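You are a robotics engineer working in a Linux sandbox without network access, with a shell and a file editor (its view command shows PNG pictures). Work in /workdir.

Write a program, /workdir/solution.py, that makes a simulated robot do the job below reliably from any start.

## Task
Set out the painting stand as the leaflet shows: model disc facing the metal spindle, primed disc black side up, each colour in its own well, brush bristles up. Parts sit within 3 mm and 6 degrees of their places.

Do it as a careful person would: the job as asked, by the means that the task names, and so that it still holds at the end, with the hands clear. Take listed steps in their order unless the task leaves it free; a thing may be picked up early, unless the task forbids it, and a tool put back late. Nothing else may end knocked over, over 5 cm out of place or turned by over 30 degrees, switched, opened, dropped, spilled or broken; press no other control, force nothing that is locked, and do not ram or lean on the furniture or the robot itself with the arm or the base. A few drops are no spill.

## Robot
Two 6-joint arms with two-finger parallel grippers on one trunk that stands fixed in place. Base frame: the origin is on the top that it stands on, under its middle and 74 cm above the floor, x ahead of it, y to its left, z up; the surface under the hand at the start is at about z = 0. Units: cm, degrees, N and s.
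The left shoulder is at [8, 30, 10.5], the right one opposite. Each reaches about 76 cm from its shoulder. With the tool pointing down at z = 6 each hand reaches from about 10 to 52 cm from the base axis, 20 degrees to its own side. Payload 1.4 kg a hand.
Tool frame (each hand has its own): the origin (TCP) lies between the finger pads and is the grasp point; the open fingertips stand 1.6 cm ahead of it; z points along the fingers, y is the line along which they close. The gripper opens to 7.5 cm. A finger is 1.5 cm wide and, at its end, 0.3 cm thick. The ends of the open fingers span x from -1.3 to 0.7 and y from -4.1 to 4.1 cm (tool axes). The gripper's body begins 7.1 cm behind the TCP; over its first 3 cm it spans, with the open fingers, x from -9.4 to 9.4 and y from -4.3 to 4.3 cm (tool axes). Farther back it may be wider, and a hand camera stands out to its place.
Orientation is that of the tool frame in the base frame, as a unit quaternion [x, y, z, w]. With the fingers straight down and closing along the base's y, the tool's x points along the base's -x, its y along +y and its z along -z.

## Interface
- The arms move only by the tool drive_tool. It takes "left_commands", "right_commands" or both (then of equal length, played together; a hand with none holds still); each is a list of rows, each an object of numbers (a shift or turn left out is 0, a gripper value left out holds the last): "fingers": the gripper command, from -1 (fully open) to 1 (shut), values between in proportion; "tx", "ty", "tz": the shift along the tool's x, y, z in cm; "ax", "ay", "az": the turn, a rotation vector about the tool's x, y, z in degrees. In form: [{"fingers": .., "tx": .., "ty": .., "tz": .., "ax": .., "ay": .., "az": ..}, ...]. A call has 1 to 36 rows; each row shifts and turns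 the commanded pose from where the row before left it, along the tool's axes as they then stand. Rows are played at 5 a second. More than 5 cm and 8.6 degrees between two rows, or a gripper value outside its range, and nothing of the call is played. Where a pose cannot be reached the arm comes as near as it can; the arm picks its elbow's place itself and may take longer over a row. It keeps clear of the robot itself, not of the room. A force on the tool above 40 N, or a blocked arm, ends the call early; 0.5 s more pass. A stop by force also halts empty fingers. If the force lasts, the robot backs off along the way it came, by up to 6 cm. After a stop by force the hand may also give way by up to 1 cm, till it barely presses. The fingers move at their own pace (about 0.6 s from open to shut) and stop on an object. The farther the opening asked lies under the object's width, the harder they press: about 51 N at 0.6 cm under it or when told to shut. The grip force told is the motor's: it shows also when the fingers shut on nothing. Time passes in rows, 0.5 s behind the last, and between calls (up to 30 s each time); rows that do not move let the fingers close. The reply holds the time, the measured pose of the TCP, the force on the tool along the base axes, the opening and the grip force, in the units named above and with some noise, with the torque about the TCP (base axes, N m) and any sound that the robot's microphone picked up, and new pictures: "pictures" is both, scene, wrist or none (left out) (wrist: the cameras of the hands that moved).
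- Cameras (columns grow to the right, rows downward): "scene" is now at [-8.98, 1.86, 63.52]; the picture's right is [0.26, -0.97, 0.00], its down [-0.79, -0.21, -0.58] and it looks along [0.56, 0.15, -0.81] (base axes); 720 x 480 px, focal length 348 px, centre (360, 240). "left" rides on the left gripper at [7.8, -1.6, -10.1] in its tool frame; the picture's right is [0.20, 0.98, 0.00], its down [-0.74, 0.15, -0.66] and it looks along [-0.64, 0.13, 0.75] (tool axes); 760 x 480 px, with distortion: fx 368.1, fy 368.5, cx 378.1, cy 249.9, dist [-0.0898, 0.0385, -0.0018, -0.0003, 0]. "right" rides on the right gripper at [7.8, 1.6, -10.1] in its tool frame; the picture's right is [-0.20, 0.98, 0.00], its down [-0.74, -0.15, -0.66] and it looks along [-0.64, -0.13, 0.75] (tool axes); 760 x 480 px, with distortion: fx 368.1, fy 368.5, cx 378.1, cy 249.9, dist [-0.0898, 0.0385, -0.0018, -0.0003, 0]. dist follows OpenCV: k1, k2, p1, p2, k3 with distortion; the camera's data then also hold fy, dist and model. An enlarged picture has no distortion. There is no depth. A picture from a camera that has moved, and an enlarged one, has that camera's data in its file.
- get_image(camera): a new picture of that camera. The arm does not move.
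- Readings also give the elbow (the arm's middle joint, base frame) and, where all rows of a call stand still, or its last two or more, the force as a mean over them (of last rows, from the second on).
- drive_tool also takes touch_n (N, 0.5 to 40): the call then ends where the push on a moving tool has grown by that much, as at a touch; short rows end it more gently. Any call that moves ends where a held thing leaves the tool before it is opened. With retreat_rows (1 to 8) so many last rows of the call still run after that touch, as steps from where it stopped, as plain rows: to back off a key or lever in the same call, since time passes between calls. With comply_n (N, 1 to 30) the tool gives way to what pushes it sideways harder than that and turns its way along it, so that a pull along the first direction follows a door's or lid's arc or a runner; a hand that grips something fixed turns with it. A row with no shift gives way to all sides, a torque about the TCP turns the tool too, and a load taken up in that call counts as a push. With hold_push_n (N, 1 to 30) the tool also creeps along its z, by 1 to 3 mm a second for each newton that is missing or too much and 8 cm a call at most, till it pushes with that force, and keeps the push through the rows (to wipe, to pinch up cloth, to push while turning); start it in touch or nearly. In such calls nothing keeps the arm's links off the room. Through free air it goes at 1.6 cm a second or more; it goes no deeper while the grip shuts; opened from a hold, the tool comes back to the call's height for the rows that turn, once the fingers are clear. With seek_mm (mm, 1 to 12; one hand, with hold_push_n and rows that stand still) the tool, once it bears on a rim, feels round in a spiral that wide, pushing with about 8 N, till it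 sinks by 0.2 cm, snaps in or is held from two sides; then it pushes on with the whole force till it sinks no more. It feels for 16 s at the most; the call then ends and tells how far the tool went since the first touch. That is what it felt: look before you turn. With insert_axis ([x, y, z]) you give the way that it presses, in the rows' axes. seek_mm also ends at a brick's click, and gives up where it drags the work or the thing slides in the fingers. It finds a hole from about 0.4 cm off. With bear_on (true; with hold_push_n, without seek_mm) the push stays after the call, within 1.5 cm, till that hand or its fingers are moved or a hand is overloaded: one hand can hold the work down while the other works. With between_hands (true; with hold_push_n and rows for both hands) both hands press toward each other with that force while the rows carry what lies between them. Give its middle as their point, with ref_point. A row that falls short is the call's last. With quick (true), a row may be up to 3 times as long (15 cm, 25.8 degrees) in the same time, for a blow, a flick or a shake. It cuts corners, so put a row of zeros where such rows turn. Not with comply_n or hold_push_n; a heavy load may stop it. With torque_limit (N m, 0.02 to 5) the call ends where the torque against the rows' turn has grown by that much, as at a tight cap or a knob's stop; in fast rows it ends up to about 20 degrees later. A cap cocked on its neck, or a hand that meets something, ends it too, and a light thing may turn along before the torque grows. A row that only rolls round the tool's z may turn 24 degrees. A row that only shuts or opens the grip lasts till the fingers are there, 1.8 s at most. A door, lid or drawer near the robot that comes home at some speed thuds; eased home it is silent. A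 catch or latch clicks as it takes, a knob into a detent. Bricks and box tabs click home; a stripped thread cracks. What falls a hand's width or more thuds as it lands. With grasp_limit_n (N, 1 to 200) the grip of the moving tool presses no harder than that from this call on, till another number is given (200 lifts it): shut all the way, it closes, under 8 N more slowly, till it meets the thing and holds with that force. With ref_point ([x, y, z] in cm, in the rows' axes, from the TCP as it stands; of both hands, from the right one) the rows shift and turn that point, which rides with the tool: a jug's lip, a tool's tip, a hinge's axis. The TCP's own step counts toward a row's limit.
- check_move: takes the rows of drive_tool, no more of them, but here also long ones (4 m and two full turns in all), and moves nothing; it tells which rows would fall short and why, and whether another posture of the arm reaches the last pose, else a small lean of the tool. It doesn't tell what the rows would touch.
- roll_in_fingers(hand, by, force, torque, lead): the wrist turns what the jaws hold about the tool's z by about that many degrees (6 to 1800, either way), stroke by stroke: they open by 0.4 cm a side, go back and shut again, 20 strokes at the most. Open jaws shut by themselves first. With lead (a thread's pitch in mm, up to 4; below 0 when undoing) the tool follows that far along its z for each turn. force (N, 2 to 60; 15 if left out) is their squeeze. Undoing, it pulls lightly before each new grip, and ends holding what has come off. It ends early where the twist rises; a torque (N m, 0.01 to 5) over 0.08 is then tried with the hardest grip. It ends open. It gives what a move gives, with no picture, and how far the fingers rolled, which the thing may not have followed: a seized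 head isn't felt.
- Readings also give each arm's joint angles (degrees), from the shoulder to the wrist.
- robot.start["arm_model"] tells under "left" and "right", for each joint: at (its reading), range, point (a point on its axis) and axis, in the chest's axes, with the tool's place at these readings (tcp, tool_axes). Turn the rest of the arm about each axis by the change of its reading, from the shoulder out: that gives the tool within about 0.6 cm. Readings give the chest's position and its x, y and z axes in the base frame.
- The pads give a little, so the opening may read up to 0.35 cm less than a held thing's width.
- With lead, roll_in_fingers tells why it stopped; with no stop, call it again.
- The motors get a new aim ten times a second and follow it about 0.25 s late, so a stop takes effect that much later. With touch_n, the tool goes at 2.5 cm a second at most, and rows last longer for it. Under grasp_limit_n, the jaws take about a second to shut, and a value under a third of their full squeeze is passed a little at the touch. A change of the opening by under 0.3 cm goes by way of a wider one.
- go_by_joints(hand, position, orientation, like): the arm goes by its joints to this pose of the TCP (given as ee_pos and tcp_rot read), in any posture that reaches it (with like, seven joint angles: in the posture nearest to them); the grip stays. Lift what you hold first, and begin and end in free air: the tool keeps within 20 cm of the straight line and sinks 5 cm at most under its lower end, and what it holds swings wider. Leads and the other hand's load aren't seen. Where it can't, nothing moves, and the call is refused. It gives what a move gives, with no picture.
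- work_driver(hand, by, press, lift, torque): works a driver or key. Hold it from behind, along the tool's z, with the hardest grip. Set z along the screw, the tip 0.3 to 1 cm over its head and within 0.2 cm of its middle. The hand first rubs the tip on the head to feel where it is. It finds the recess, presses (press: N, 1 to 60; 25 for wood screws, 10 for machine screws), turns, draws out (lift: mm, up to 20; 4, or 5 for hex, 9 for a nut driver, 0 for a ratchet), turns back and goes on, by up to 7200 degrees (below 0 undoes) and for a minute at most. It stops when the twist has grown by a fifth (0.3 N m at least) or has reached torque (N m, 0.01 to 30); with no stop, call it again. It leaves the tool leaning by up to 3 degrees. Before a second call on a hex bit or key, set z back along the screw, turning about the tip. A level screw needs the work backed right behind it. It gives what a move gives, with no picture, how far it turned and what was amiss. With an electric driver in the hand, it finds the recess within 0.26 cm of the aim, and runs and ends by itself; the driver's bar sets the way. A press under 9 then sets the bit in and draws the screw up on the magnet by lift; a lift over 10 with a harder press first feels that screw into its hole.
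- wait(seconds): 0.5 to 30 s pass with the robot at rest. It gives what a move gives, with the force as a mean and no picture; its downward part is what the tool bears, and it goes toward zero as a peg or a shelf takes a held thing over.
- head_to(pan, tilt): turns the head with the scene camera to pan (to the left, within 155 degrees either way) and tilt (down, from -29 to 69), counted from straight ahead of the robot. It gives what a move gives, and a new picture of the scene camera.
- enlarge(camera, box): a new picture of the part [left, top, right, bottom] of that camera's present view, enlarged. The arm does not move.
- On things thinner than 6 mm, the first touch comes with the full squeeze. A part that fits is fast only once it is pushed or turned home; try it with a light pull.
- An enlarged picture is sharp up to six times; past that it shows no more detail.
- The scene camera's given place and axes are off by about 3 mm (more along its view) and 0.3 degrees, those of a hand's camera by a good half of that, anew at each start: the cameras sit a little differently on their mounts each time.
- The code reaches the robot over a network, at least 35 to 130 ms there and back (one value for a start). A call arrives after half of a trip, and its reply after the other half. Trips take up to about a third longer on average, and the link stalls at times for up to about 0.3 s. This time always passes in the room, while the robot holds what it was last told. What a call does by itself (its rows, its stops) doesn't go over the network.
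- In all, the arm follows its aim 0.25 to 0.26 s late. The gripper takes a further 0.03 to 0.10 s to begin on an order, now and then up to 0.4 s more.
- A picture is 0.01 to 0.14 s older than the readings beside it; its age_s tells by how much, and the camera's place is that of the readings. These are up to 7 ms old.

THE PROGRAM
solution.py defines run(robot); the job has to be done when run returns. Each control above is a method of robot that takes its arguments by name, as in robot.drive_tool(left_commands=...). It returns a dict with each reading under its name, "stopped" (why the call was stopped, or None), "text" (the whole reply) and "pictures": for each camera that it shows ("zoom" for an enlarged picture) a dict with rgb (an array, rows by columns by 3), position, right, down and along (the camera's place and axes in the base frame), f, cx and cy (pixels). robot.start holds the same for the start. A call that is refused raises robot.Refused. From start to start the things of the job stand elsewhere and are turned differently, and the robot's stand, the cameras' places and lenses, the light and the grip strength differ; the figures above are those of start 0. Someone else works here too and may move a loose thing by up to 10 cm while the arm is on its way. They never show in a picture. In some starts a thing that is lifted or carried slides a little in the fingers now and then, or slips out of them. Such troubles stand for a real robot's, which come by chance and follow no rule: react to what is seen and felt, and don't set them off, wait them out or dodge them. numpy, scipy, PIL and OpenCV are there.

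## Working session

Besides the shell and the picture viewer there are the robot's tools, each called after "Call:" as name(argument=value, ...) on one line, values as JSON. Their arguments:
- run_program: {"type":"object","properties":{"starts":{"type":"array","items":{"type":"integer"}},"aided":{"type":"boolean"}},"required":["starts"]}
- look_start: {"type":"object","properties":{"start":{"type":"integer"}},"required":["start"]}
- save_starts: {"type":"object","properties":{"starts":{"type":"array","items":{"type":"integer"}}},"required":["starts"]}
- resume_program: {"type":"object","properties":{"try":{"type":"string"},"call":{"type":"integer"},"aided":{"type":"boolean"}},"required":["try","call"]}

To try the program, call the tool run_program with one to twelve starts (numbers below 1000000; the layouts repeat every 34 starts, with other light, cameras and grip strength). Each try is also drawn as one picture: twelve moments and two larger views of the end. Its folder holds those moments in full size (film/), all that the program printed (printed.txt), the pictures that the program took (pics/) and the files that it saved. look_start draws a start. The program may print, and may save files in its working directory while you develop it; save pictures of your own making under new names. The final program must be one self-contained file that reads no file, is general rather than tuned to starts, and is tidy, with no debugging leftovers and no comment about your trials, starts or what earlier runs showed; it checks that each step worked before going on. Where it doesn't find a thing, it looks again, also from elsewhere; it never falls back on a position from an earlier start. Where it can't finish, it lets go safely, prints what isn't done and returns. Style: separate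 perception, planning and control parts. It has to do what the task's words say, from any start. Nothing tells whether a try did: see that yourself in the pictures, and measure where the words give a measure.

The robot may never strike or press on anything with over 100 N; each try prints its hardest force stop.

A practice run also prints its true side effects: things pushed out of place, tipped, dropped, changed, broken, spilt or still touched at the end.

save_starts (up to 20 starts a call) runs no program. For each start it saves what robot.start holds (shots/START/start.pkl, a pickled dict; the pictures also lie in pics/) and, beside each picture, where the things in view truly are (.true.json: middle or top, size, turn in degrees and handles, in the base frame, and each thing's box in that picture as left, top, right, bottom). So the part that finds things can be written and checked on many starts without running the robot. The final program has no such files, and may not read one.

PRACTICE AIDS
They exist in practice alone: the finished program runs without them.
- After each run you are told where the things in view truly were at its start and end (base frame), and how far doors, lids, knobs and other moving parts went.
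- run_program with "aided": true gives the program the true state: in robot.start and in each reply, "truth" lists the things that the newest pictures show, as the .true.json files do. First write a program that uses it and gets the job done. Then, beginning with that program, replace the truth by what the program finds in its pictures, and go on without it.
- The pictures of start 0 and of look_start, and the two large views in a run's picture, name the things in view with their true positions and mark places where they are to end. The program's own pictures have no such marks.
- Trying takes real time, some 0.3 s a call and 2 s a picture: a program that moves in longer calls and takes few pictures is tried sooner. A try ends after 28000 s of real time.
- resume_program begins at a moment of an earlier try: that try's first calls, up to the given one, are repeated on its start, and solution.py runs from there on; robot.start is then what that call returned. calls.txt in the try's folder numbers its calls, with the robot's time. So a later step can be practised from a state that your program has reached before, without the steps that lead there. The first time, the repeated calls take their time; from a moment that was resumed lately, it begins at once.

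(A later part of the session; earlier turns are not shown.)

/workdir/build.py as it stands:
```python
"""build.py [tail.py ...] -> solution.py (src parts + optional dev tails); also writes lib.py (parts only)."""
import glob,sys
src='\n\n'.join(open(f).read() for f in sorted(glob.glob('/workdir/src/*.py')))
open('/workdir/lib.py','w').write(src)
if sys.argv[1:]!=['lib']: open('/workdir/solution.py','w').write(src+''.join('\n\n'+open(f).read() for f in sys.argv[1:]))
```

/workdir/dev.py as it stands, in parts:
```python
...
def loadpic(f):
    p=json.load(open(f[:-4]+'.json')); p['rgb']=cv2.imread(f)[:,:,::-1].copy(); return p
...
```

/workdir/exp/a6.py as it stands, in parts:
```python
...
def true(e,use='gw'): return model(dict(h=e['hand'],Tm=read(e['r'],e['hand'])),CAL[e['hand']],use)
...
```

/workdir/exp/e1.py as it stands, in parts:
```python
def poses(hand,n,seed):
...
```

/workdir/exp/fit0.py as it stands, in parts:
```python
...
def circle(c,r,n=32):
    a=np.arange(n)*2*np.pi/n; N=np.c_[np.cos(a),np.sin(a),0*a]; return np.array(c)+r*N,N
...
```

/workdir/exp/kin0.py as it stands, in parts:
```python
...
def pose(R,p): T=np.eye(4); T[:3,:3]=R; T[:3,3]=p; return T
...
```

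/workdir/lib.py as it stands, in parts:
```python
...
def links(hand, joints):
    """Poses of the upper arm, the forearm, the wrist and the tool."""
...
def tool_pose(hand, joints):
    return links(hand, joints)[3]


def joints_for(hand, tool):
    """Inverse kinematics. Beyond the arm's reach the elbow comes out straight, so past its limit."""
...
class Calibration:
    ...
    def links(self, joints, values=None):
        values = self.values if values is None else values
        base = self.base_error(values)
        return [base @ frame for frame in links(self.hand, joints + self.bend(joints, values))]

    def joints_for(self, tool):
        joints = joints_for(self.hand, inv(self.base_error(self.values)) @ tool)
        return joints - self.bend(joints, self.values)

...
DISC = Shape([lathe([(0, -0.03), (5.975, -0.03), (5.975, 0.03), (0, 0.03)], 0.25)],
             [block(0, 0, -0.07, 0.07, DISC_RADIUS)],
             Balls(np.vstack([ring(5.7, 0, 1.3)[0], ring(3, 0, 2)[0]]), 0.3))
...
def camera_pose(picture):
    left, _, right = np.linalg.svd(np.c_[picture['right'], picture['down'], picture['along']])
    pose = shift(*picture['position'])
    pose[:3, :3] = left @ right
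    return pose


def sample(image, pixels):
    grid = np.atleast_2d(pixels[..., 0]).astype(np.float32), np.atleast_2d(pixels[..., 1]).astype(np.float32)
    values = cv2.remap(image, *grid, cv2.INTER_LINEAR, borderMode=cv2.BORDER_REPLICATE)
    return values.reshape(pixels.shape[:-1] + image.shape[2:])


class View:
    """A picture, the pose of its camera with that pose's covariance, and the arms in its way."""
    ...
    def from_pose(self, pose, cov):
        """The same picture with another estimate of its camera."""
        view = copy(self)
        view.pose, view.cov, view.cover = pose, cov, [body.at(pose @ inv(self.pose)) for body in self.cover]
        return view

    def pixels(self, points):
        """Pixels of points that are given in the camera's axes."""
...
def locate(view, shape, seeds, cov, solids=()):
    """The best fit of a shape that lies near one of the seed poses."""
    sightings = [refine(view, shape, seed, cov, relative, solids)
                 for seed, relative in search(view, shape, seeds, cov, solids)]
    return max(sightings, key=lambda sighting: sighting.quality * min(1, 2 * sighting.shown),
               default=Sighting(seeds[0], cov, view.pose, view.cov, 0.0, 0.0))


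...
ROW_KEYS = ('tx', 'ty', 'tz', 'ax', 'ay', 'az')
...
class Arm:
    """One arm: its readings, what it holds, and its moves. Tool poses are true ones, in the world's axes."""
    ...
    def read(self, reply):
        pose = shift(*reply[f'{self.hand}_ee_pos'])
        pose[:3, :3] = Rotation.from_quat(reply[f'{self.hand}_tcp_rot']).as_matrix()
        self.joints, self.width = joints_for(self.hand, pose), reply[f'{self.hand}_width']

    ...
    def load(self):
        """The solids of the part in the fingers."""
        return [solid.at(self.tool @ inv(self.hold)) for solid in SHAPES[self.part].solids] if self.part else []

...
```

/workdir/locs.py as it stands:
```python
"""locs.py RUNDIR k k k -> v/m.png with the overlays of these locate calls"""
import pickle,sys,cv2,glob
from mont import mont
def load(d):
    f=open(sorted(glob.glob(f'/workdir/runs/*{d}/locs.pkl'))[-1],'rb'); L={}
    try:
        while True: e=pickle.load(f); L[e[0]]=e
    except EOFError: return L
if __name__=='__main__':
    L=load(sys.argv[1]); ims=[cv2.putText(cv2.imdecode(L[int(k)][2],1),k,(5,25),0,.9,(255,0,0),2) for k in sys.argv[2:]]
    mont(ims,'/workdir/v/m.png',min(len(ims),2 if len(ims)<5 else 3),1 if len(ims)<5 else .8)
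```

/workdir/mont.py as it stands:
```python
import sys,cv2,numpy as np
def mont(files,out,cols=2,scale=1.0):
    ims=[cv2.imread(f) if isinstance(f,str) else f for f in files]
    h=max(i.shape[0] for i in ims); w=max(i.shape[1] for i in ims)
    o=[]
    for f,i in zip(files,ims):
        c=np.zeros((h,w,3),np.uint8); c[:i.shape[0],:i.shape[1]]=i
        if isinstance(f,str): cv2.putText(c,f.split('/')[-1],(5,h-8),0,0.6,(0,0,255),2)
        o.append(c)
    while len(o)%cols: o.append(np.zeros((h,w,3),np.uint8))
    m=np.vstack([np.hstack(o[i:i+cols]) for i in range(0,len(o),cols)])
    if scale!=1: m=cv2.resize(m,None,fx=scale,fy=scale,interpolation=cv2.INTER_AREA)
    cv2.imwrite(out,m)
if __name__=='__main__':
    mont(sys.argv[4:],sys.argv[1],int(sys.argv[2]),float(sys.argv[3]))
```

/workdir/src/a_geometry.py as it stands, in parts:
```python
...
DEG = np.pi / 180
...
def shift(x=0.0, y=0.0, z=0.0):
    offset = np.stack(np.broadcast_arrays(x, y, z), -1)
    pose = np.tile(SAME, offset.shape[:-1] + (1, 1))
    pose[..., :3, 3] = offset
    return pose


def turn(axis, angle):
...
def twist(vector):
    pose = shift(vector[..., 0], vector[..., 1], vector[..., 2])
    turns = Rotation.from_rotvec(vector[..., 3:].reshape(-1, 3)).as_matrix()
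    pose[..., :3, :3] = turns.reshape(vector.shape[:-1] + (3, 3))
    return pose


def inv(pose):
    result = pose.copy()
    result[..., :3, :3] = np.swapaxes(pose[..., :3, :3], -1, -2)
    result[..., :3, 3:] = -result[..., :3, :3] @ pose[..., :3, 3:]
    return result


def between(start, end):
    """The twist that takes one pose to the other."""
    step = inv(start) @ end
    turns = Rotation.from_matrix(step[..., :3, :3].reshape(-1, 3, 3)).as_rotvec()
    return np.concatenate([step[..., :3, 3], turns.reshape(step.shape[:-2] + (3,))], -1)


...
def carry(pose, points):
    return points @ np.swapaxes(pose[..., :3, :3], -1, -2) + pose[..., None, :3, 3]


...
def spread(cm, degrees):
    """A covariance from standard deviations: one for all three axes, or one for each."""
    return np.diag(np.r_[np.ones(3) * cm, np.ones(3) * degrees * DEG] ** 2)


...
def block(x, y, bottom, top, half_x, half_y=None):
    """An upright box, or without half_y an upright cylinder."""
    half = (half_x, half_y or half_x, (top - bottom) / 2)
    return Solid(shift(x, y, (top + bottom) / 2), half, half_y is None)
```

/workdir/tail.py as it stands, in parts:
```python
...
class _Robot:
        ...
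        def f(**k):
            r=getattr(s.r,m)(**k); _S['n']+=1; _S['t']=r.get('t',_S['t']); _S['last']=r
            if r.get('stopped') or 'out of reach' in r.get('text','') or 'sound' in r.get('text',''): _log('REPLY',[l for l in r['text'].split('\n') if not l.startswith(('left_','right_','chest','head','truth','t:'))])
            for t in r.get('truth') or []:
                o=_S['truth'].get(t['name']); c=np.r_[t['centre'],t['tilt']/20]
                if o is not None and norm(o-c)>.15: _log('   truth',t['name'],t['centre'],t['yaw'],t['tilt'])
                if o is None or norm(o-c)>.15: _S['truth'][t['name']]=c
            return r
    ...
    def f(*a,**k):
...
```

View /workdir/v/m.png

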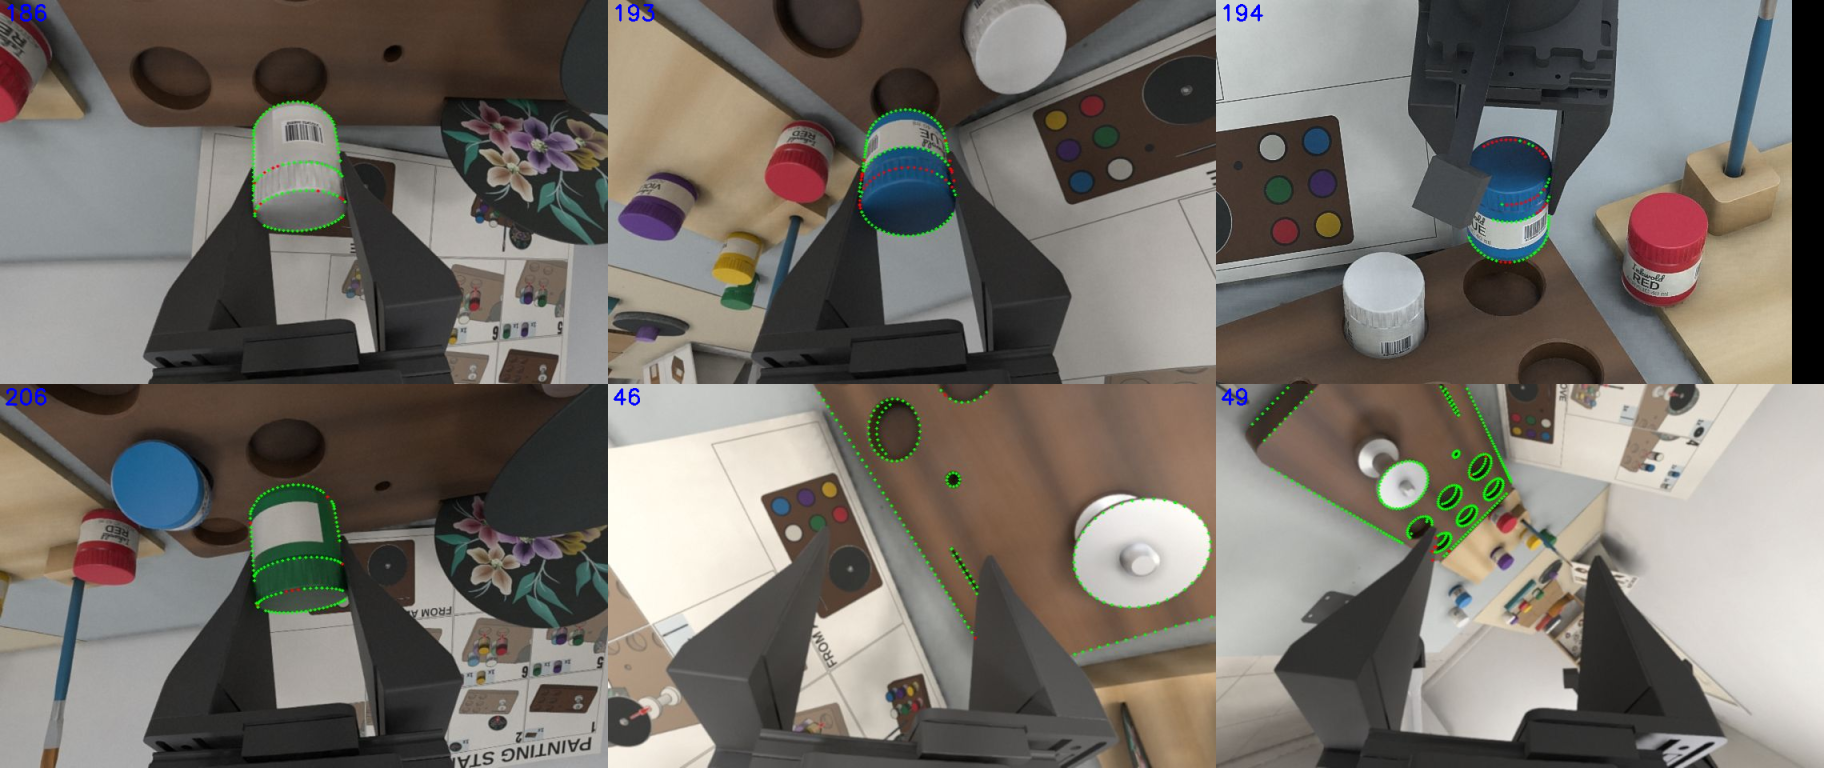

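```bash
cd /workdir && cat dev.py | head -60; ls runs/008_start23/pics | head -5; ls runs/008_start23; cat runs/008_start23/pics/$(ls runs/008_start23/pics | grep right.json | head -1)
```

```text
import pickle,json,time,glob,sys
from lib import *
from mont import mont
np.set_printoptions(precision=2,suppress=True,linewidth=180)
NAMES={'painting stand':'stand','paint jar board':'board','twin disc holder':'holder','painting stand leaflet':'leaflet','model flower disc':MODEL_DISC,'primed black disc':PRIMED_DISC,'blue flat brush':'brush',**{c+' paint jar':c for c in WELLS}}
def true_pose(t):
    n=NAMES[t['name']]; c=t['centre']; R=turn(Z,t['yaw']*DEG)
    if n in('stand','board','holder'): return shift(c[0],c[1],0.)@R
    if n=='leaflet': return shift(c[0],c[1],0.)@R@shift(y=-9.55)
    return shift(*map(float,c))@R@turn(X,t['tilt']*DEG)
def truths(l): return {NAMES[t['name']]:true_pose(t) for t in l if t['name'] in NAMES}
def draw(view,shape,rel,solids=(),im=None,col=(0,255,0)):
    im=view.rgb[:,:,::-1].copy() if im is None else im
    p,w,_=view.visible_edges(shape,rel,solids)
    if len(p):
        u,t=view.outline(rel,p,w); off,ok=view.nearest_edges(u,t,3)
        for a,o in zip(u,ok&(abs(off)<1.4)): cv2.circle(im,tuple((a*4).round().astype(int)),5,col if o else (0,0,255),-1,cv2.LINE_AA,2)
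    return im
def show(view,shape,s,solids=(),im=None): return draw(view,shape,inv(s.camera)@s.pose,solids,im)
def loadpic(f):
    p=json.load(open(f[:-4]+'.json')); p['rgb']=cv2.imread(f)[:,:,::-1].copy(); return p
class FakeArm:
    part=None
    def __init__(s,h,q): s.hand,s.joints=h,q
    def body(s): fr=links(s.hand,s.joints); return Balls.join([arm_body(fr),hand_body(s.hand,7.5).at(fr[3])])
class FakeRobot:
    """overview + stored zooms; enlarge composes from the sharpest stored pictures"""
    def __init__(s,scene,zooms=()): s.scene,s.zooms,s.n=scene,sorted(zooms,key=lambda p:p['f']),0
    def get_image(s,camera): return {'pictures':{'scene':s.scene}}
    def enlarge(s,camera,box):
        s.n+=1; k=720/(box[2]-box[0]); p=dict(s.scene); p['f']*=k; p['cx']=(p['cx']-box[0])*k; p['cy']=(p['cy']-box[1])*k
        for z in sorted(s.zooms,key=lambda z:np.hypot(z['cx']-360-(p['cx']-360)*z['f']/p['f'],z['cy']-240-(p['cy']-240)*z['f']/p['f'])):
            r=z['f']/p['f']
            if .5<r<1.2 and np.hypot(z['cx']-360-(p['cx']-360)*r,z['cy']-240-(p['cy']-240)*r)<110: return {'pictures':{'zoom':z}}
        p['rgb']=cv2.resize(s.scene['rgb'][box[1]:box[3],box[0]:box[2]],(720,480),interpolation=cv2.INTER_CUBIC); return {'pictures':{'zoom':p}}
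000_left.json
000_left.png
000_right.json
000_right.png
000_scene.json
calls.txt
film
film.png
locs.pkl
log.txt
pics
printed.txt
solution.py
{"position": [10.98, -60.91, 21.97], "right": [0.2068, 0.9784, -0.0058], "down": [0.7365, -0.1518, 0.6591], "along": [0.644, -0.1406, -0.752], "f": 368.1, "cx": 378.1, "cy": 249.9, "fy": 368.5, "dist": [-0.0898, 0.0385, -0.0018, -0.0003, 0], "model": "radial", "age_s": 0.039}
```

```bash
cd /workdir && grep "move \|SETBACK\|slid\| hand q\|first_stop\|hand_over\|REPLY" runs/008_start0/log.txt | sed 's/  */ /g; s/measure_hold -> //; s/obj 0.00 0.0 //' | cut -c1-140 | awk '$1>=405' | tail -22; grep "REPLY" runs/008_start0/log.txt | head -3 | cut -c1-500;  awk '$1>=218 && $1<=226' runs/008_start0/log.txt | grep -v REPLY| cut -c1-150; awk '$1>=405 && $1<=412' runs/008_start0/log.txt | grep -v "head q"| cut -c1-150
```

```text
564 738 loc667 jar hand q 0.88 sh 0.96 obj 0.07 0.6 cam 0.01 0.0
650 817 move yellow ======== real 1281
650 817 first_stop -> 12.2 right [ 48.37 -27.99 1.84] 
653 825 loc848 jar hand q 0.96 sh 1.00 obj 0.03 0.5 cam 0.01 0.0
660 834 hand_over right
663 842 loc849 jar hand q 0.94 sh 0.95 obj 0.18 2.0 cam 0.01 0.0
663 842 slid [ 0.18 -0.01 -0. 0.02 1.9 0.6 ] drift [ 0.02 -0.06 -0.03 0.01 0. 0.09]
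666 847 loc851 jar hand q 0.84 sh 0.90 obj 0.11 1.2 cam 0.03 0.0
677 866 loc852 stand hand q 0.91 sh 0.46 cam 0.09 0.1
678 866 loc853 jar hand q 0.96 sh 0.85 obj 0.08 0.3 cam 0.03 0.0
678 866 slid [-0.07 -0.02 -0.07 0.28 0. -0.05] drift [-0.03 -0.04 -0.07 0.06 0.14 -0.07]
784 951 move brush ======== real 1649
784 951 first_stop -> 0.7 right [ 40.68 -11.68 9.68] 
787 956 loc1073 brush hand q 0.86 sh 0.71 obj 0.11 0.5 cam 0.02 0.0
795 966 loc1074 stand hand q 0.00 sh 0.00 cam 0.00 0.0
796 966 SETBACK the stand is not where it was
890 1040 move brush ======== real 1915
892 1046 loc1303 stand hand q 0.00 sh 0.00 cam 0.00 0.0
893 1046 SETBACK the stand is not where it was
977 1114 move brush ======== real 2126
979 1119 loc1502 stand hand q 0.00 sh 0.00 cam 0.00 0.0
980 1119 SETBACK the stand is not where it was
223   383    REPLY ["right hand out of reach, approached as far as the arm can: row 1 (row 1: the arm would meet the robot's body; short by 0.3 cm and 0.0 degrees)", "right joints allow a turn about the tool's z of: [140.0, -90.0]"]
224   384    REPLY ["right hand out of reach, approached as far as the arm can: row 1 (row 1: the arm would meet the robot's body; short by 0.3 cm and 0.0 degrees)", "right joints allow a turn about the tool's z of: [140.0, -90.0]"]
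218   374      truth white paint jar [53.9, -75.0, 2.0] 111.0 90
218   374      truth yellow paint jar [45.4, -28.6, 2.0] 4.0 90
219   380       truth white paint jar [59.8, -88.0, 2.3] 73.0 90
219   380       truth yellow paint jar [48.3, -28.4, 2.0] -176.0 90
219   380   follow -> right 1 [ 77.  27.  80.  43. -13. -23.] lag [ 0.41 -0.09 -0.06] 5.67
220   380   loc101 jar hand q 0.87 sh 1.00 obj 0.30 1.0 cam 0.05 0.0
221   381   glide -> [14.46 17.33  7.26] err [ 0.46 -0.11  0.19] 0.6 F [0.2, 0.4, 1.9] 5.67
222   383   glide -> [13.84 19.58  3.41] err [ 0.14 -0.22  0.22] 0.2 F [-1.2, -9.8, -1.5] 5.67
223   383   glide -> [13.84 19.58  3.41] err [ 0.18 -0.19  0.25] 0.3 F [-0.6, -2.2, -0.3] 5.67
224   384   glide -> [13.84 19.58  3.41] err [ 0.17 -0.19  0.25] 0.3 F [-0.5, -2.1, -0.8] 5.67
225   385   glide -> [13.84 19.58  3.41] err [ 0.17 -0.18  0.25] 0.3 F [-0.3, -2.8, 0.4] 5.67
226   386   glide -> [13.84 19.58  3.41] err [ 0.17 -0.18  0.25] 0.3 F [0.2, -2.3, 0.3] 5.67
405   574 follow -> right 1 [ -2. -35. 104.  20.  -1.  -0.] lag [-0.09 -0.57  0.81] 5.67
405   574 move red ======== real 731
405   574  first_stop -> 2.0 right [ 41.59 -21.18   3.03] 
405   574  grip right
407   579   follow -> right 1 [ 13.   6. 103.  49.   2.   2.] lag [ 0.51 -0.66  0.83] 5.67
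408   579   loc364 jar hand q 0.89 sh 0.94 obj 0.04 0.4 cam 0.01 0.0
409   580   glide -> [ 40.01 -21.5    8.45] err [ 0.47 -0.77  0.89] 1.1 F [-5.4, -1.5, -3.3] 5.67
410   582       truth red paint jar [42.7, -21.3, 3.8] 94.0 32
410   582    SETBACK the right arm fell short
411   586     truth red paint jar [42.4, -19.8, 2.9] -169.0 90
411   586 follow -> right 1 [  3. -33. 104.  22.   3.  -2.] lag [ 0.91  0.7  -1.29] 5.67
```

```bash
cd /workdir
cat > exp_tail.py <<'E'
import pickle as _pk
def run(robot):
    np.set_printoptions(precision=2,suppress=True,linewidth=200)
    a=Arm(robot,'right'); F=open('log.txt','w'); D=[]
    def raw(poses,tag='',**k):
        steps=between(np.array([a.command,*poses[:-1]]),np.array(poses))/np.repeat([1,DEG],3); a.command=poses[-1]
        r=robot.drive_tool(right_commands=[dict(zip(ROW_KEYS,s)) for s in steps.tolist()],**k); return rep(r,tag)
    def rep(r,tag):
        a.read(r); D.append((tag,r['t'],joints_for('right',a.command),a.joints,r['right_force']))
        if tag and tag[0]!='_': print(tag,r['t'],'cmd',a.command[:3,3],'lag',(tool_pose('right',a.joints)-a.command)[:3,3],r['right_force'],r['stopped'],[l[:150] for l in r['text'].split('\n') if not l.startswith(('left_','right_','chest','head','truth','t:','right joints'))],file=F,flush=True)
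        return r
    def line(T,n,tag='',**k): s=between(a.command,T); return raw(list(a.command@twist(np.linspace(s/n,s,n))),tag,**k)
    home=shift(22,-30,8)@turn(Y,np.pi)
    line(home,8,'home')
    rng=np.random.default_rng(0)
    for q0 in ([0,0,105,60,0,0],[30,25,133,-54,60,-70],[-10,19,81,60,-28,62]):
        q0=np.array(q0)*DEG+[0,-10*DEG,0,0,0,0]
        raw(list(tool_pose('right',np.linspace(joints_for('right',a.command),q0,36))),'_far')
        for i in range(22):
            q=q0+rng.normal(size=6)*(.5 if i<14 else 1.2)*DEG
            line(tool_pose('right',q),1 if i<14 else 2,'_m')
            if i%2: rep(robot.wait(seconds=.5),'_w'); rep(robot.wait(seconds=3),'_W')
    raw(list(tool_pose('right',np.linspace(joints_for('right',a.command),joints_for('right',home),30))),'home')
    line(shift(z=22)@home,8,'up out of reach'); line(home@shift(z=-8),8,'back')
    r=robot.go_by_joints(hand='right',position=home[:3,3].tolist(),orientation=Rotation.from_matrix(home[:3,:3]).as_quat().tolist()); a.command=home; rep(r,'gbj')
    r=robot.go_by_joints(hand='right',position=home[:3,3].tolist(),orientation=Rotation.from_matrix(home[:3,:3]).as_quat().tolist()); a.command=home; rep(r,'gbj same')
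    for z in (6,7,7.5,8,8.5,9,9.5): 
        if line(shift(z=-z)@home,6 if z==6 else 2,f'press{z}')['stopped']: break
    line(home,6,'back')
    r=robot.go_by_joints(hand='right',position=home[:3,3].tolist(),orientation=Rotation.from_matrix(home[:3,:3]).as_quat().tolist()); a.command=home; rep(r,'gbj')
    line(shift(z=-9)@home,20,'touch',touch_n=6); a.command=tool_pose('right',a.joints); line(home,6,'back resynced')
    r=robot.go_by_joints(hand='right',position=home[:3,3].tolist(),orientation=Rotation.from_matrix(home[:3,:3]).as_quat().tolist()); a.command=home; rep(r,'gbj')
    line(shift(z=-5)@home,3,'near')
    line(shift(z=-11)@home,15,'hard'); a.command=tool_pose('right',a.joints); line(home,6,'back resynced')
    _pk.dump(D,open('d.pkl','wb'))
E
python3 build.py exp_tail.py && python3 -c "
import json,glob
for s in (0,2,4,8):
  t=json.load(open(glob.glob(f'shots/{s}/pics/*scene.true.json')[0])); t=t if isinstance(t,list) else t.get('things',t)
  print(s,[(x['name'][:6],x['centre'][:2]) for x in t if abs(x['centre'][0]-25)<16 and abs(x['centre'][1]+28)<20])"
```

```text
0 [('blue p', [12.9, -12.9]), ('violet', [25.6, -27.2]), ('yellow', [37.9, -27.8]), ('blue f', [40.6, -12.0]), ('paint ', [32.7, -15.3])]
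2 [('white ', [15.6, -23.0]), ('violet', [16.5, -13.9]), ('yellow', [22.9, -29.5]), ('blue f', [40.7, -10.0]), ('paint ', [33.0, -13.7])]
4 [('green ', [26.4, -9.3]), ('violet', [38.5, -19.6]), ('red pa', [17.2, -26.3]), ('paint ', [32.6, -11.5])]
8 [('blue p', [15.9, -23.0]), ('violet', [39.0, -22.8]), ('red pa', [14.9, -15.8]), ('yellow', [32.8, -12.9]), ('blue f', [40.4, -12.9]), ('paint ', [32.6, -16.5])]
```

```bash
cd /workdir && sed -i 's/home=shift(22,-30,8)/home=shift(27,-35,8)/; s/\[30,25,133,-54,60,-70\],\[-10,19,81,60,-28,62\]/[-25,25,133,-54,-50,70],[-17,19,81,60,-28,62]/' exp_tail.py && python3 build.py exp_tail.py && python3 -c "
from lib import *
for q in ([0,0,105,60,0,0],[-25,25,133,-54,-50,70],[-17,19,81,60,-28,62]):
  q=np.array(q)*DEG+[0,-10*DEG,0,0,0,0]; print([f[:3,3].round() for f in links('right',q)])"
```

```text
[array([  8., -30.,  10.]), array([  3., -30.,  36.]), array([ 28., -30.,  40.]), array([ 35., -30.,  17.])]
[array([  8., -31.,  10.]), array([ 14., -34.,  36.]), array([ 30., -41.,  18.]), array([ 50., -34.,  16.])]
[array([  8., -31.,  10.]), array([ 12., -32.,  37.]), array([ 35., -39.,  43.]), array([ 47., -31.,  24.])]
```

Call:
run_program(starts=[4], aided=true)

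```text
start 4: the program ran to its end; ended at 275 s after 156 calls; force stops 1, the hardest at 42 N; side effects: none; picture: runs/009_start4/film.png
truly, at the start (base frame, cm): painting stand middle [31.9, 20.8, 4.9], turned -83.0 degrees; model flower disc middle [34.8, 46.3, 7.0], turned -91.0 degrees; primed black disc middle [27.8, 46.4, 7.0], turned -91.0 degrees; white paint jar middle [11.2, 3.1, 2.3], turned 69.0 degrees; blue paint jar middle [14.2, -3.9, 2.3], turned -97.0 degrees; green paint jar middle [26.4, -9.3, 3.2], turned 66.0 degrees; violet paint jar middle [38.5, -19.6, 3.2], turned 107.0 degrees; red paint jar middle [17.2, -26.3, 2.3], turned 42.0 degrees; yellow paint jar middle [59.2, -4.5, 2.3], turned -20.0 degrees; blue flat brush middle [40.4, -7.9, 9.9], turned -90.0 degrees; painting stand leaflet middle [59.0, 25.8, 13.3], turned -93.0 degrees; twin disc holder middle [31.1, 46.4, 1.6], turned -91.0 degrees; paint jar board middle [32.6, -11.5, 1.8], turned -90.0 degrees; brush box middle [27.0, -57.3, 1.0], turned 1.0 degrees; red tub middle [24.6, -64.7, 1.8], turned -87.0 degrees
truly, at the end (base frame, cm): painting stand middle [31.9, 20.8, 4.9], turned -83.0 degrees; model flower disc middle [34.8, 46.3, 7.0], turned -91.0 degrees; primed black disc middle [27.8, 46.4, 7.0], turned -91.0 degrees; white paint jar middle [11.2, 3.1, 2.3], turned 69.0 degrees; blue paint jar middle [14.2, -3.9, 2.3], turned -97.0 degrees; green paint jar middle [26.4, -9.3, 3.2], turned 66.0 degrees; violet paint jar middle [38.5, -19.6, 3.2], turned 107.0 degrees; red paint jar middle [17.2, -26.3, 2.3], turned 42.0 degrees; yellow paint jar middle [59.2, -4.5, 2.3], turned -20.0 degrees; blue flat brush middle [40.4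, -7.9, 9.9], turned -90.0 degrees; painting stand leaflet middle [59.0, 25.8, 13.3], turned -93.0 degrees; twin disc holder middle [31.1, 46.4, 1.6], turned -91.0 degrees; brush box middle [27.0, -57.3, 1.0], turned 1.0 degrees; paint jar board middle [32.6, -11.5, 1.8], turned -90.0 degrees
```

```bash
cd /workdir && cut -c1-330 runs/009_start4/log.txt; cat > a9.py <<'E'
from dev import *
D=pickle.load(open('runs/009_start4/d.pkl','rb'))
import matplotlib; matplotlib.use('Agg'); import matplotlib.pyplot as plt
E
python3 -c "import matplotlib" ; cat > a9.py <<'E'
from dev import *
D=pickle.load(open('runs/009_start4/d.pkl','rb'))
im=np.full((600,1500,3),255,np.uint8)
seg=-1
for p,d in zip(D,D[1:]):
    if d[0]=='_far': seg+=1
    if d[0] in('_m','_w','_W'):
        for j in range(6):
            dq=(d[3][j]-p[3][j])/DEG; lag=(d[2][j]-d[3][j])/DEG
            cx,cy=250+500*(j%3),150+300*(j//3)
            cv2.line(im,(cx-240,cy),(cx+240,cy),(200,200,200)); cv2.line(im,(cx,cy-125),(cx,cy+125),(200,200,200))
            cv2.circle(im,(int(cx+np.clip(dq*120,-240,240)),int(cy-lag*250)),3 if d[0]=='_m' else 2,[(255,0,0),(0,160,0),(0,0,255)][seg] if d[0]=='_m' else (0,0,0),-1)
cv2.imwrite('v/m.png',im)
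for t in('_w','_W'): print(t,np.degrees(np.std([d[3]-p[3] for p,d in zip(D,D[1:]) if d[0]==t],0)))
E
python3 a9.py
```

```text
home 2.2 cmd [ 27. -35.   8.] lag [0.03 0.11 0.04] [1.9, -0.2, 0.8] None []
home 246.1 cmd [ 27. -35.   8.] lag [ 0.17  0.   -0.03] [1.3, -0.3, 2.2] None []
up out of reach 247.5 cmd [ 27. -35.  30.] lag [  0.04   0.08 -12.14] [-2.3, 0.3, -2.3] None ['right hand out of reach, approached as far as the arm can: row 4 (row 4: joint 4 at its end (1 is at the shoulder); short by 1.1 cm and 0.0 degrees)']
back 249.8 cmd [ 27. -35.  16.] lag [  0.16  -0.01 -11.91] [0.8, -0.2, 3.0] None []
gbj 250.7 cmd [ 27. -35.   8.] lag [-0.12  0.03 -0.19] [-1.7, 0.3, -2.2] None []
gbj same 251.5 cmd [ 27. -35.   8.] lag [-0.1   0.08 -0.21] [0.0, 0.5, -1.3] None []
press6 253.3 cmd [ 27. -35.   2.] lag [0.11 0.03 0.18] [1.4, -0.4, 1.2] None []
press7 254.3 cmd [ 27. -35.   1.] lag [0.09 0.01 0.63] [1.2, -0.5, 6.5] None []
press7.5 255.3 cmd [ 27.  -35.    0.5] lag [0.1  0.06 1.13] [3.6, -1.7, 10.4] None []
press8 256.3 cmd [ 27. -35.   0.] lag [0.1  0.01 1.61] [1.6, -1.3, 15.0] None []
press8.5 257.3 cmd [ 27.  -35.   -0.5] lag [0.11 0.05 2.1 ] [1.1, -1.6, 17.9] None []
press9 258.3 cmd [ 27. -35.  -1.] lag [0.11 0.04 2.58] [0.4, -1.6, 23.8] None []
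press9.5 259.3 cmd [ 27.  -35.   -1.5] lag [-0.    0.06  2.98] [0.4, -2.4, 27.9] None []
back 261.1 cmd [ 27. -35.   8.] lag [-0.15  0.15 -0.17] [-1.6, 0.3, -2.7] None []
gbj 262.0 cmd [ 27. -35.   8.] lag [-0.1   0.09 -0.14] [-1.2, -0.1, -1.7] None []
touch 265.9 cmd [ 27. -35.  -1.] lag [0.06 0.1  2.67] [2.6, -1.4, 1.2] stopped in row 17 (right hand): the force on the tool changed by as much as was asked; the commanded pose now lies on the row's line, as far along as the tool got ["stopped in row 17 (right hand): the force on the tool changed by as much as was asked; the com
back resynced 267.7 cmd [ 27. -35.   8.] lag [-0.18  0.06 -0.23] [-0.5, 0.5, -1.8] None []
gbj 268.5 cmd [ 27. -35.   8.] lag [-0.08  0.09 -0.12] [-4.1, -0.1, -2.6] None []
near 269.7 cmd [ 27. -35.   3.] lag [0.08 0.06 0.1 ] [-0.8, -0.1, 1.0] None []
hard 273.5 cmd [ 27. -35.  -3.] lag [-0.44  0.17  4.82] [-0.3, 0.0, 2.8] stopped in row 15 (right hand): the force on the tool passed its limit at 42 N (the readings are from after the stop); the commanded pose is now the measured one ['stops so far: 1, the hardest at 42 N', 'stopped in row 15 (right hand): the force on the tool
back resynced 275.3 cmd [ 27. -35.   8.] lag [ 0.14  0.04 -0.84] [-0.9, 0.0, -1.8] None ['stops so far: 1, the hardest at 42 N']
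_w [0.05 0.04 0.07 0.15 0.07 0.06]
_W [0.01 0.04 0.04 0.07 0.05 0.04]Traceback (most recent call last):
  File "<string>", line 1, in <module>
    import matplotlib
ModuleNotFoundError: No module named 'matplotlib'
```

View /workdir/v/m.png

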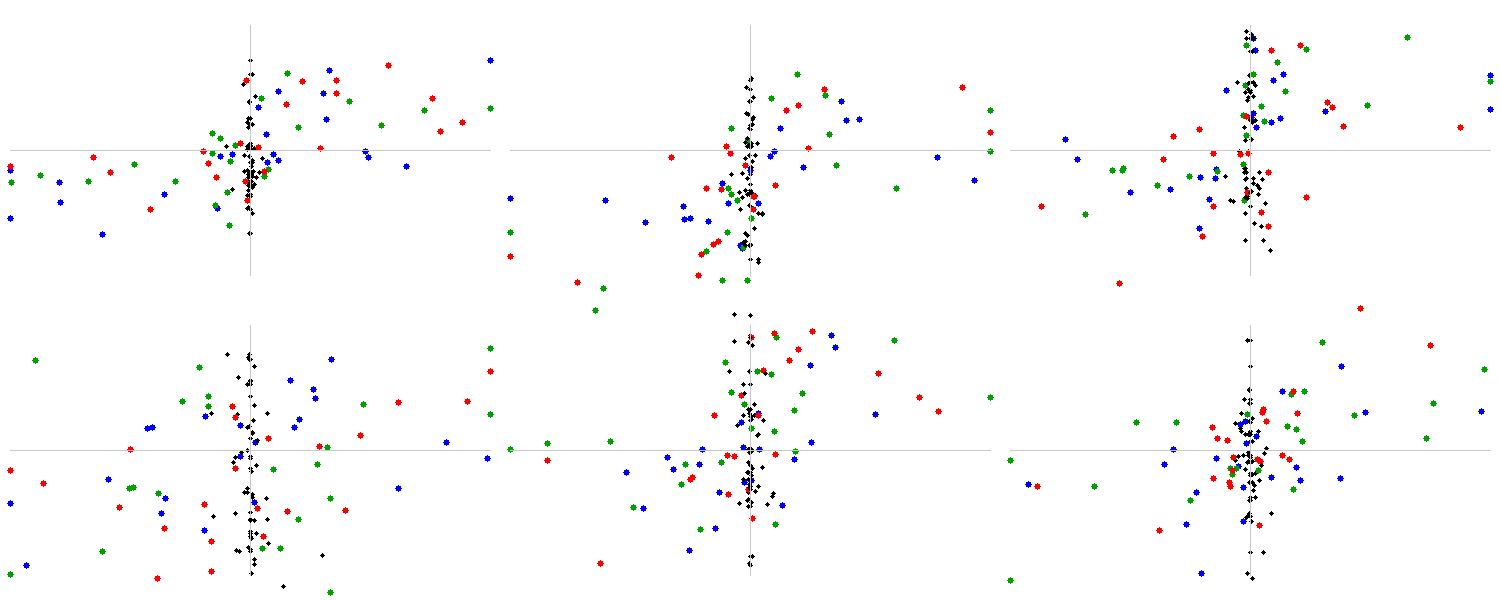

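```bash
cd /workdir
cat > a9.py <<'E'
from dev import *
from scipy.optimize import least_squares
D=pickle.load(open('runs/009_start4/d.pkl','rb'))
P=[(p[3],d[2],d[3],p[2]) for p,d in zip(D,D[1:]) if d[0]=='_m']; q0,c,q1,c0=(np.array(x) for x in zip(*P))
T=lambda q: tool_pose('right',q)
def res(q): r=between(T(q),T(q1)); return np.c_[(T(q)-T(q1))[:,:3,3],r[:,3:]*10]
print('none',res(c).std(0)*10)
for name,f,x0 in (('play',lambda b:np.clip(q0,c-b*DEG,c+b*DEG),np.full(6,.2)),('lin',lambda a:c-a*(c-q0),np.full(6,.2)),('tanh',lambda b:c-b*DEG*np.tanh((c-q0)/DEG/b),np.full(6,.2)),
   ('strib',lambda b:c-np.clip(c-q0,*(np.array([-1,1])[:,None,None]*DEG*b[:6]/(1+abs(c-q0)/DEG*b[6]))),np.full(7,.2))):
    r=least_squares(lambda x:res(f(x)).ravel(),x0); print(name,r.x,res(f(r.x)).std(0)*10)
for t in('_w','_W'): print(t,np.std([(T(d[3])-T(p[3]))[:3,3] for p,d in zip(D,D[1:]) if d[0]==t],0)*10)
E
python3 a9.py
```

```text
none [0.94 0.99 1.81 0.42 0.44 0.48]
play [0.13 0.26 0.21 0.15 0.15 0.13] [0.51 0.64 0.83 0.25 0.28 0.32]
lin [0.1  0.15 0.18 0.13 0.13 0.12] [0.56 0.71 1.21 0.31 0.32 0.34]
tanh [0.14 0.28 0.23 0.15 0.18 0.14] [0.49 0.62 0.79 0.25 0.27 0.31]
strib [ 0.12  0.24  0.2   0.14  0.15  0.12 -0.09] [0.49 0.63 0.81 0.25 0.27 0.31]
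_w [0.12 0.27 0.23]
_W [0.05 0.06 0.08]
```

```bash
cd /workdir && ls runs/008_start23/film; awk '$1>=62 && $1<=79' runs/008_start0/log.txt | grep "truth\|find" | cut -c1-150; cat > a10.py <<'E'
from dev import *
import locs
def face(pic,pose,n=300):
    v=View(pic,camera_pose(pic),spread(.02,.02),[])
    s=locate(v.from_pose(v.pose,spread(.3,.3)),DISC,[pose],spread(.2,(1,1,0)),[block(*pose[:2,3],0,3.2,.3,7)])
    rel=inv(s.camera)@s.pose
    g=np.stack(np.meshgrid(np.linspace(-7,7,n),np.linspace(7,-7,n),[0.]),-1)[:,:,0]
    return sample(v.rgb,v.pixels(carry(rel,g)))[:,:,::-1]
ims=[]
for d,calls in (('008_start23',((9,(34.4,9.9,7),-94,87),(66,(39.5,-7.6,9.5),-90,90),(82,(39.8,-7.3,6.9),-90,90))),):
  for c,p,yaw,t in calls:
    f=glob.glob(f'runs/{d}/pics/{c:03d}_*.png'); print(f)
    ims.append(face(loadpic(f[0]),shift(*map(float,p))@turn(Z,yaw*DEG)@turn(X,t*DEG),450))
mont(ims,'v/m.png',3,1)
E
ls runs/008_start23/pics | head -40 | tr '\n' ' '; python3 a10.py
```

```text
00_0s.png
01_32s.png
02_60s.png
03_97s.png
04_145s.png
05_187s.png
06_226s.png
07_284s.png
08_330s.png
09_411s.png
10_433s.png
11_489s.png
 62   152       truth model flower disc [39.4, 24.1, 9.9] -90.0 90
 65   153       truth model flower disc [39.5, 24.0, 9.7] -90.0 90
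 66   154       truth model flower disc [39.4, 24.1, 8.9] -90.0 90
 68   156       truth model flower disc [39.3, 24.1, 9.1] -90.0 90
 71   159       truth model flower disc [39.4, 24.1, 8.2] -90.0 90
 72   160       truth model flower disc [39.4, 24.1, 7.5] -90.0 90
 73   161       truth model flower disc [39.4, 24.1, 6.9] -90.0 90
 78   169  find -> model disc [39.31 24.28  6.89] [-1. -0. -0.] off [0.17 0.17 0.12]
 79   169  find -> primed disc [27.73 41.44  7.08] [-0.99 -0.09  0.05]
000_left.json 000_left.png 000_right.json 000_right.png 000_scene.json 000_scene.png 004_scene.json 004_scene.png 005_zoom.json 005_zoom.png 006_zoom.json 006_zoom.png 007_zoom.json 007_zoom.png 009_zoom.json 009_zoom.png 010_zoom.json 010_zoom.png 011_zoom.json 011_zoom.png 012_zoom.json 012_zoom.png 013_zoom.json 013_zoom.png 014_zoom.json 014_zoom.png 015_zoom.json 015_zoom.png 016_zoom.json 016_zoom.png 018_zoom.json 018_zoom.png 019_zoom.json 019_zoom.png 020_zoom.json 020_zoom.png 021_zoom.json 021_zoom.png 022_zoom.json 022_zoom.png ['runs/008_start23/pics/009_zoom.png']
['runs/008_start23/pics/066_right.png']
[]Traceback (most recent call last):
  File "/workdir/a10.py", line 13, in <module>
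    ims.append(face(loadpic(f[0]),shift(*map(float,p))@turn(Z,yaw*DEG)@turn(X,t*DEG),450))
                            ~^^^
IndexError: list index out of range
```

```bash
cd /workdir && grep "truth model\|truth painting stand \[" runs/008_start0/log.txt | tail -5| cut -c1-150; grep "truth model\|truth painting stand \[" runs/008_start23/log.txt | tail -3| cut -c1-150; sed -i 's/((9,/((10,/; s/(66,/(67,/; s/(82,/(83,/' a10.py; python3 a10.py
```

```text
 68   156       truth model flower disc [39.3, 24.1, 9.1] -90.0 90
 71   159       truth model flower disc [39.4, 24.1, 8.2] -90.0 90
 72   160       truth model flower disc [39.4, 24.1, 7.5] -90.0 90
 73   161       truth model flower disc [39.4, 24.1, 6.9] -90.0 90
664   844       truth model flower disc [39.5, 24.5, 6.9] -90.0 90
 76   169       truth model flower disc [39.8, -7.8, 7.8] -90.0 90
 77   170       truth model flower disc [39.8, -7.8, 7.1] -90.0 90
 78   171      truth model flower disc [39.8, -7.3, 6.9] -90.0 90
['runs/008_start23/pics/010_zoom.png']
[]Traceback (most recent call last):
  File "/workdir/a10.py", line 13, in <module>
    ims.append(face(loadpic(f[0]),shift(*map(float,p))@turn(Z,yaw*DEG)@turn(X,t*DEG),450))
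                            ~^^^
IndexError: list index out of range
```

View /workdir/v/m.png

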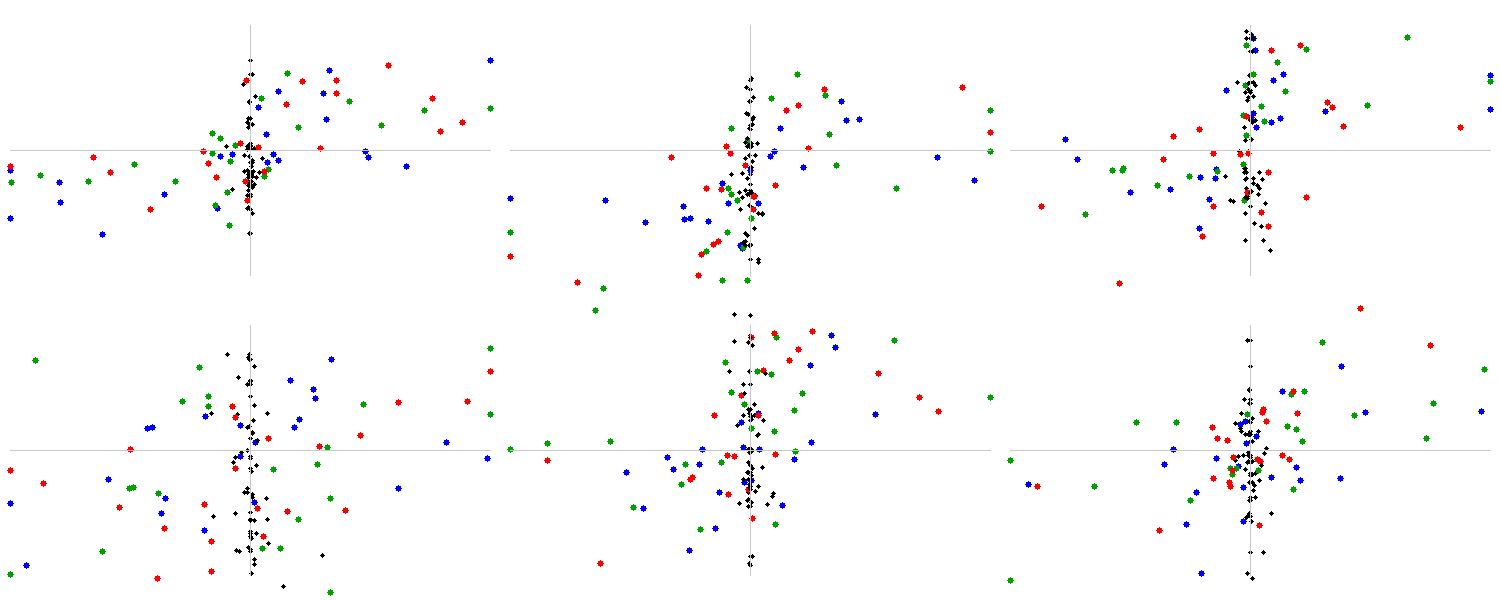

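```bash
cd /workdir && cat t3.py; cat > a11.py <<'E'
from dev import *
ims=[]
for s in (35,40,47,52):
    L=pickle.load(open(f'runs/007_start{s}/log.pkl','rb'))
    for e in L:
        tag,r=e[0],e[1]
        if 'paint jar' in str(tag) and 'board' not in tag:
            p=r['pictures']['zoom']; im=p['rgb'] if isinstance(p['rgb'],np.ndarray) and p['rgb'].ndim==3 else None
            ims.append(im[110:370,230:490,::-1].copy())
mont(ims,'v/m.png',8,.8)
E
python3 a11.py
```

```text
from dev import *
import lib
Q={}
ob=lib.believable
def bel(s,n): Q.setdefault(n,[]).append(round(float(s.quality),2)); return ob(s,n)
lib.believable=bel
ol=Surveyor.lid_end; FL=[]
def le(view,s,so):
    t=locate(view,JAR,[s.pose@END_OVER_END],spread(.2,(2,2,0)),so)
    if abs(s.pose[2,2])<.3: FL.append((round(float(s.quality),2),round(float(t.quality),2)))
    return ol(view,s,so)
Surveyor.lid_end=staticmethod(le)
oloc=lib.locate; IM=[]; import os
def loc(view,shape,seeds,cov,solids=()):
    r=oloc(view,shape,seeds,cov,solids)
    if shape is SHAPES.get(os.environ.get('SH')): im=show(view,shape,r,solids); cv2.putText(im,f'{r.quality:.2f} {r.shown:.2f}',(5,25),0,.9,(255,0,0),2); IM.append(im)
    return r
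lib.locate=loc
for st in map(int,sys.argv[1:]):
    log=pickle.load(open(f'runs/007_start{st}/log.pkl','rb')); L={e['tag']:e for e in log}; Q.clear(); FL.clear()
    T={**truths(json.load(open(f'shots/{st%34}/pics/000_scene.true.json'))['things']),**truths(L['scene']['r']['truth'])}
    R=FakeRobot(L['scene']['r']['pictures']['scene'],[e['r']['pictures']['zoom'] for e in log if 'zoom' in e['r'].get('pictures',{})])
    W=World(); S=Surveyor(R,W,[FakeArm(h,np.array([0,-35,105,20,0,0])*DEG) for h in SIDES]); t0=time.time()
    miss=S.survey()
    print(st,miss,R.n,round(time.time()-t0),[f for f in FL if max(f)>.6],' | '.join(f"{n[:3]} {' '.join(map(str,Q[n]))} {norm(p[:3,3]-T[n][:3,3]):.1f} {np.degrees(np.arccos(np.clip(p[:3,2 if n in PARTS else 0]@T[n][:3,2 if n in PARTS else 0],-1,1))):.0f}" for n,p in W.poses.items() if n in T))
if IM: mont(IM[:4],'v/'+os.environ['SH']+'.png',4,.68)Traceback (most recent call last):
  File "/workdir/a11.py", line 6, in <module>
    tag,r=e[0],e[1]
          ~^^^
KeyError: 0
```

```bash
cd /workdir && sed -i "s/tag,r=e\[0\],e\[1\]/tag,r=e['tag'],e['r']/" a11.py && python3 a11.py
```

```text
(no output)
```

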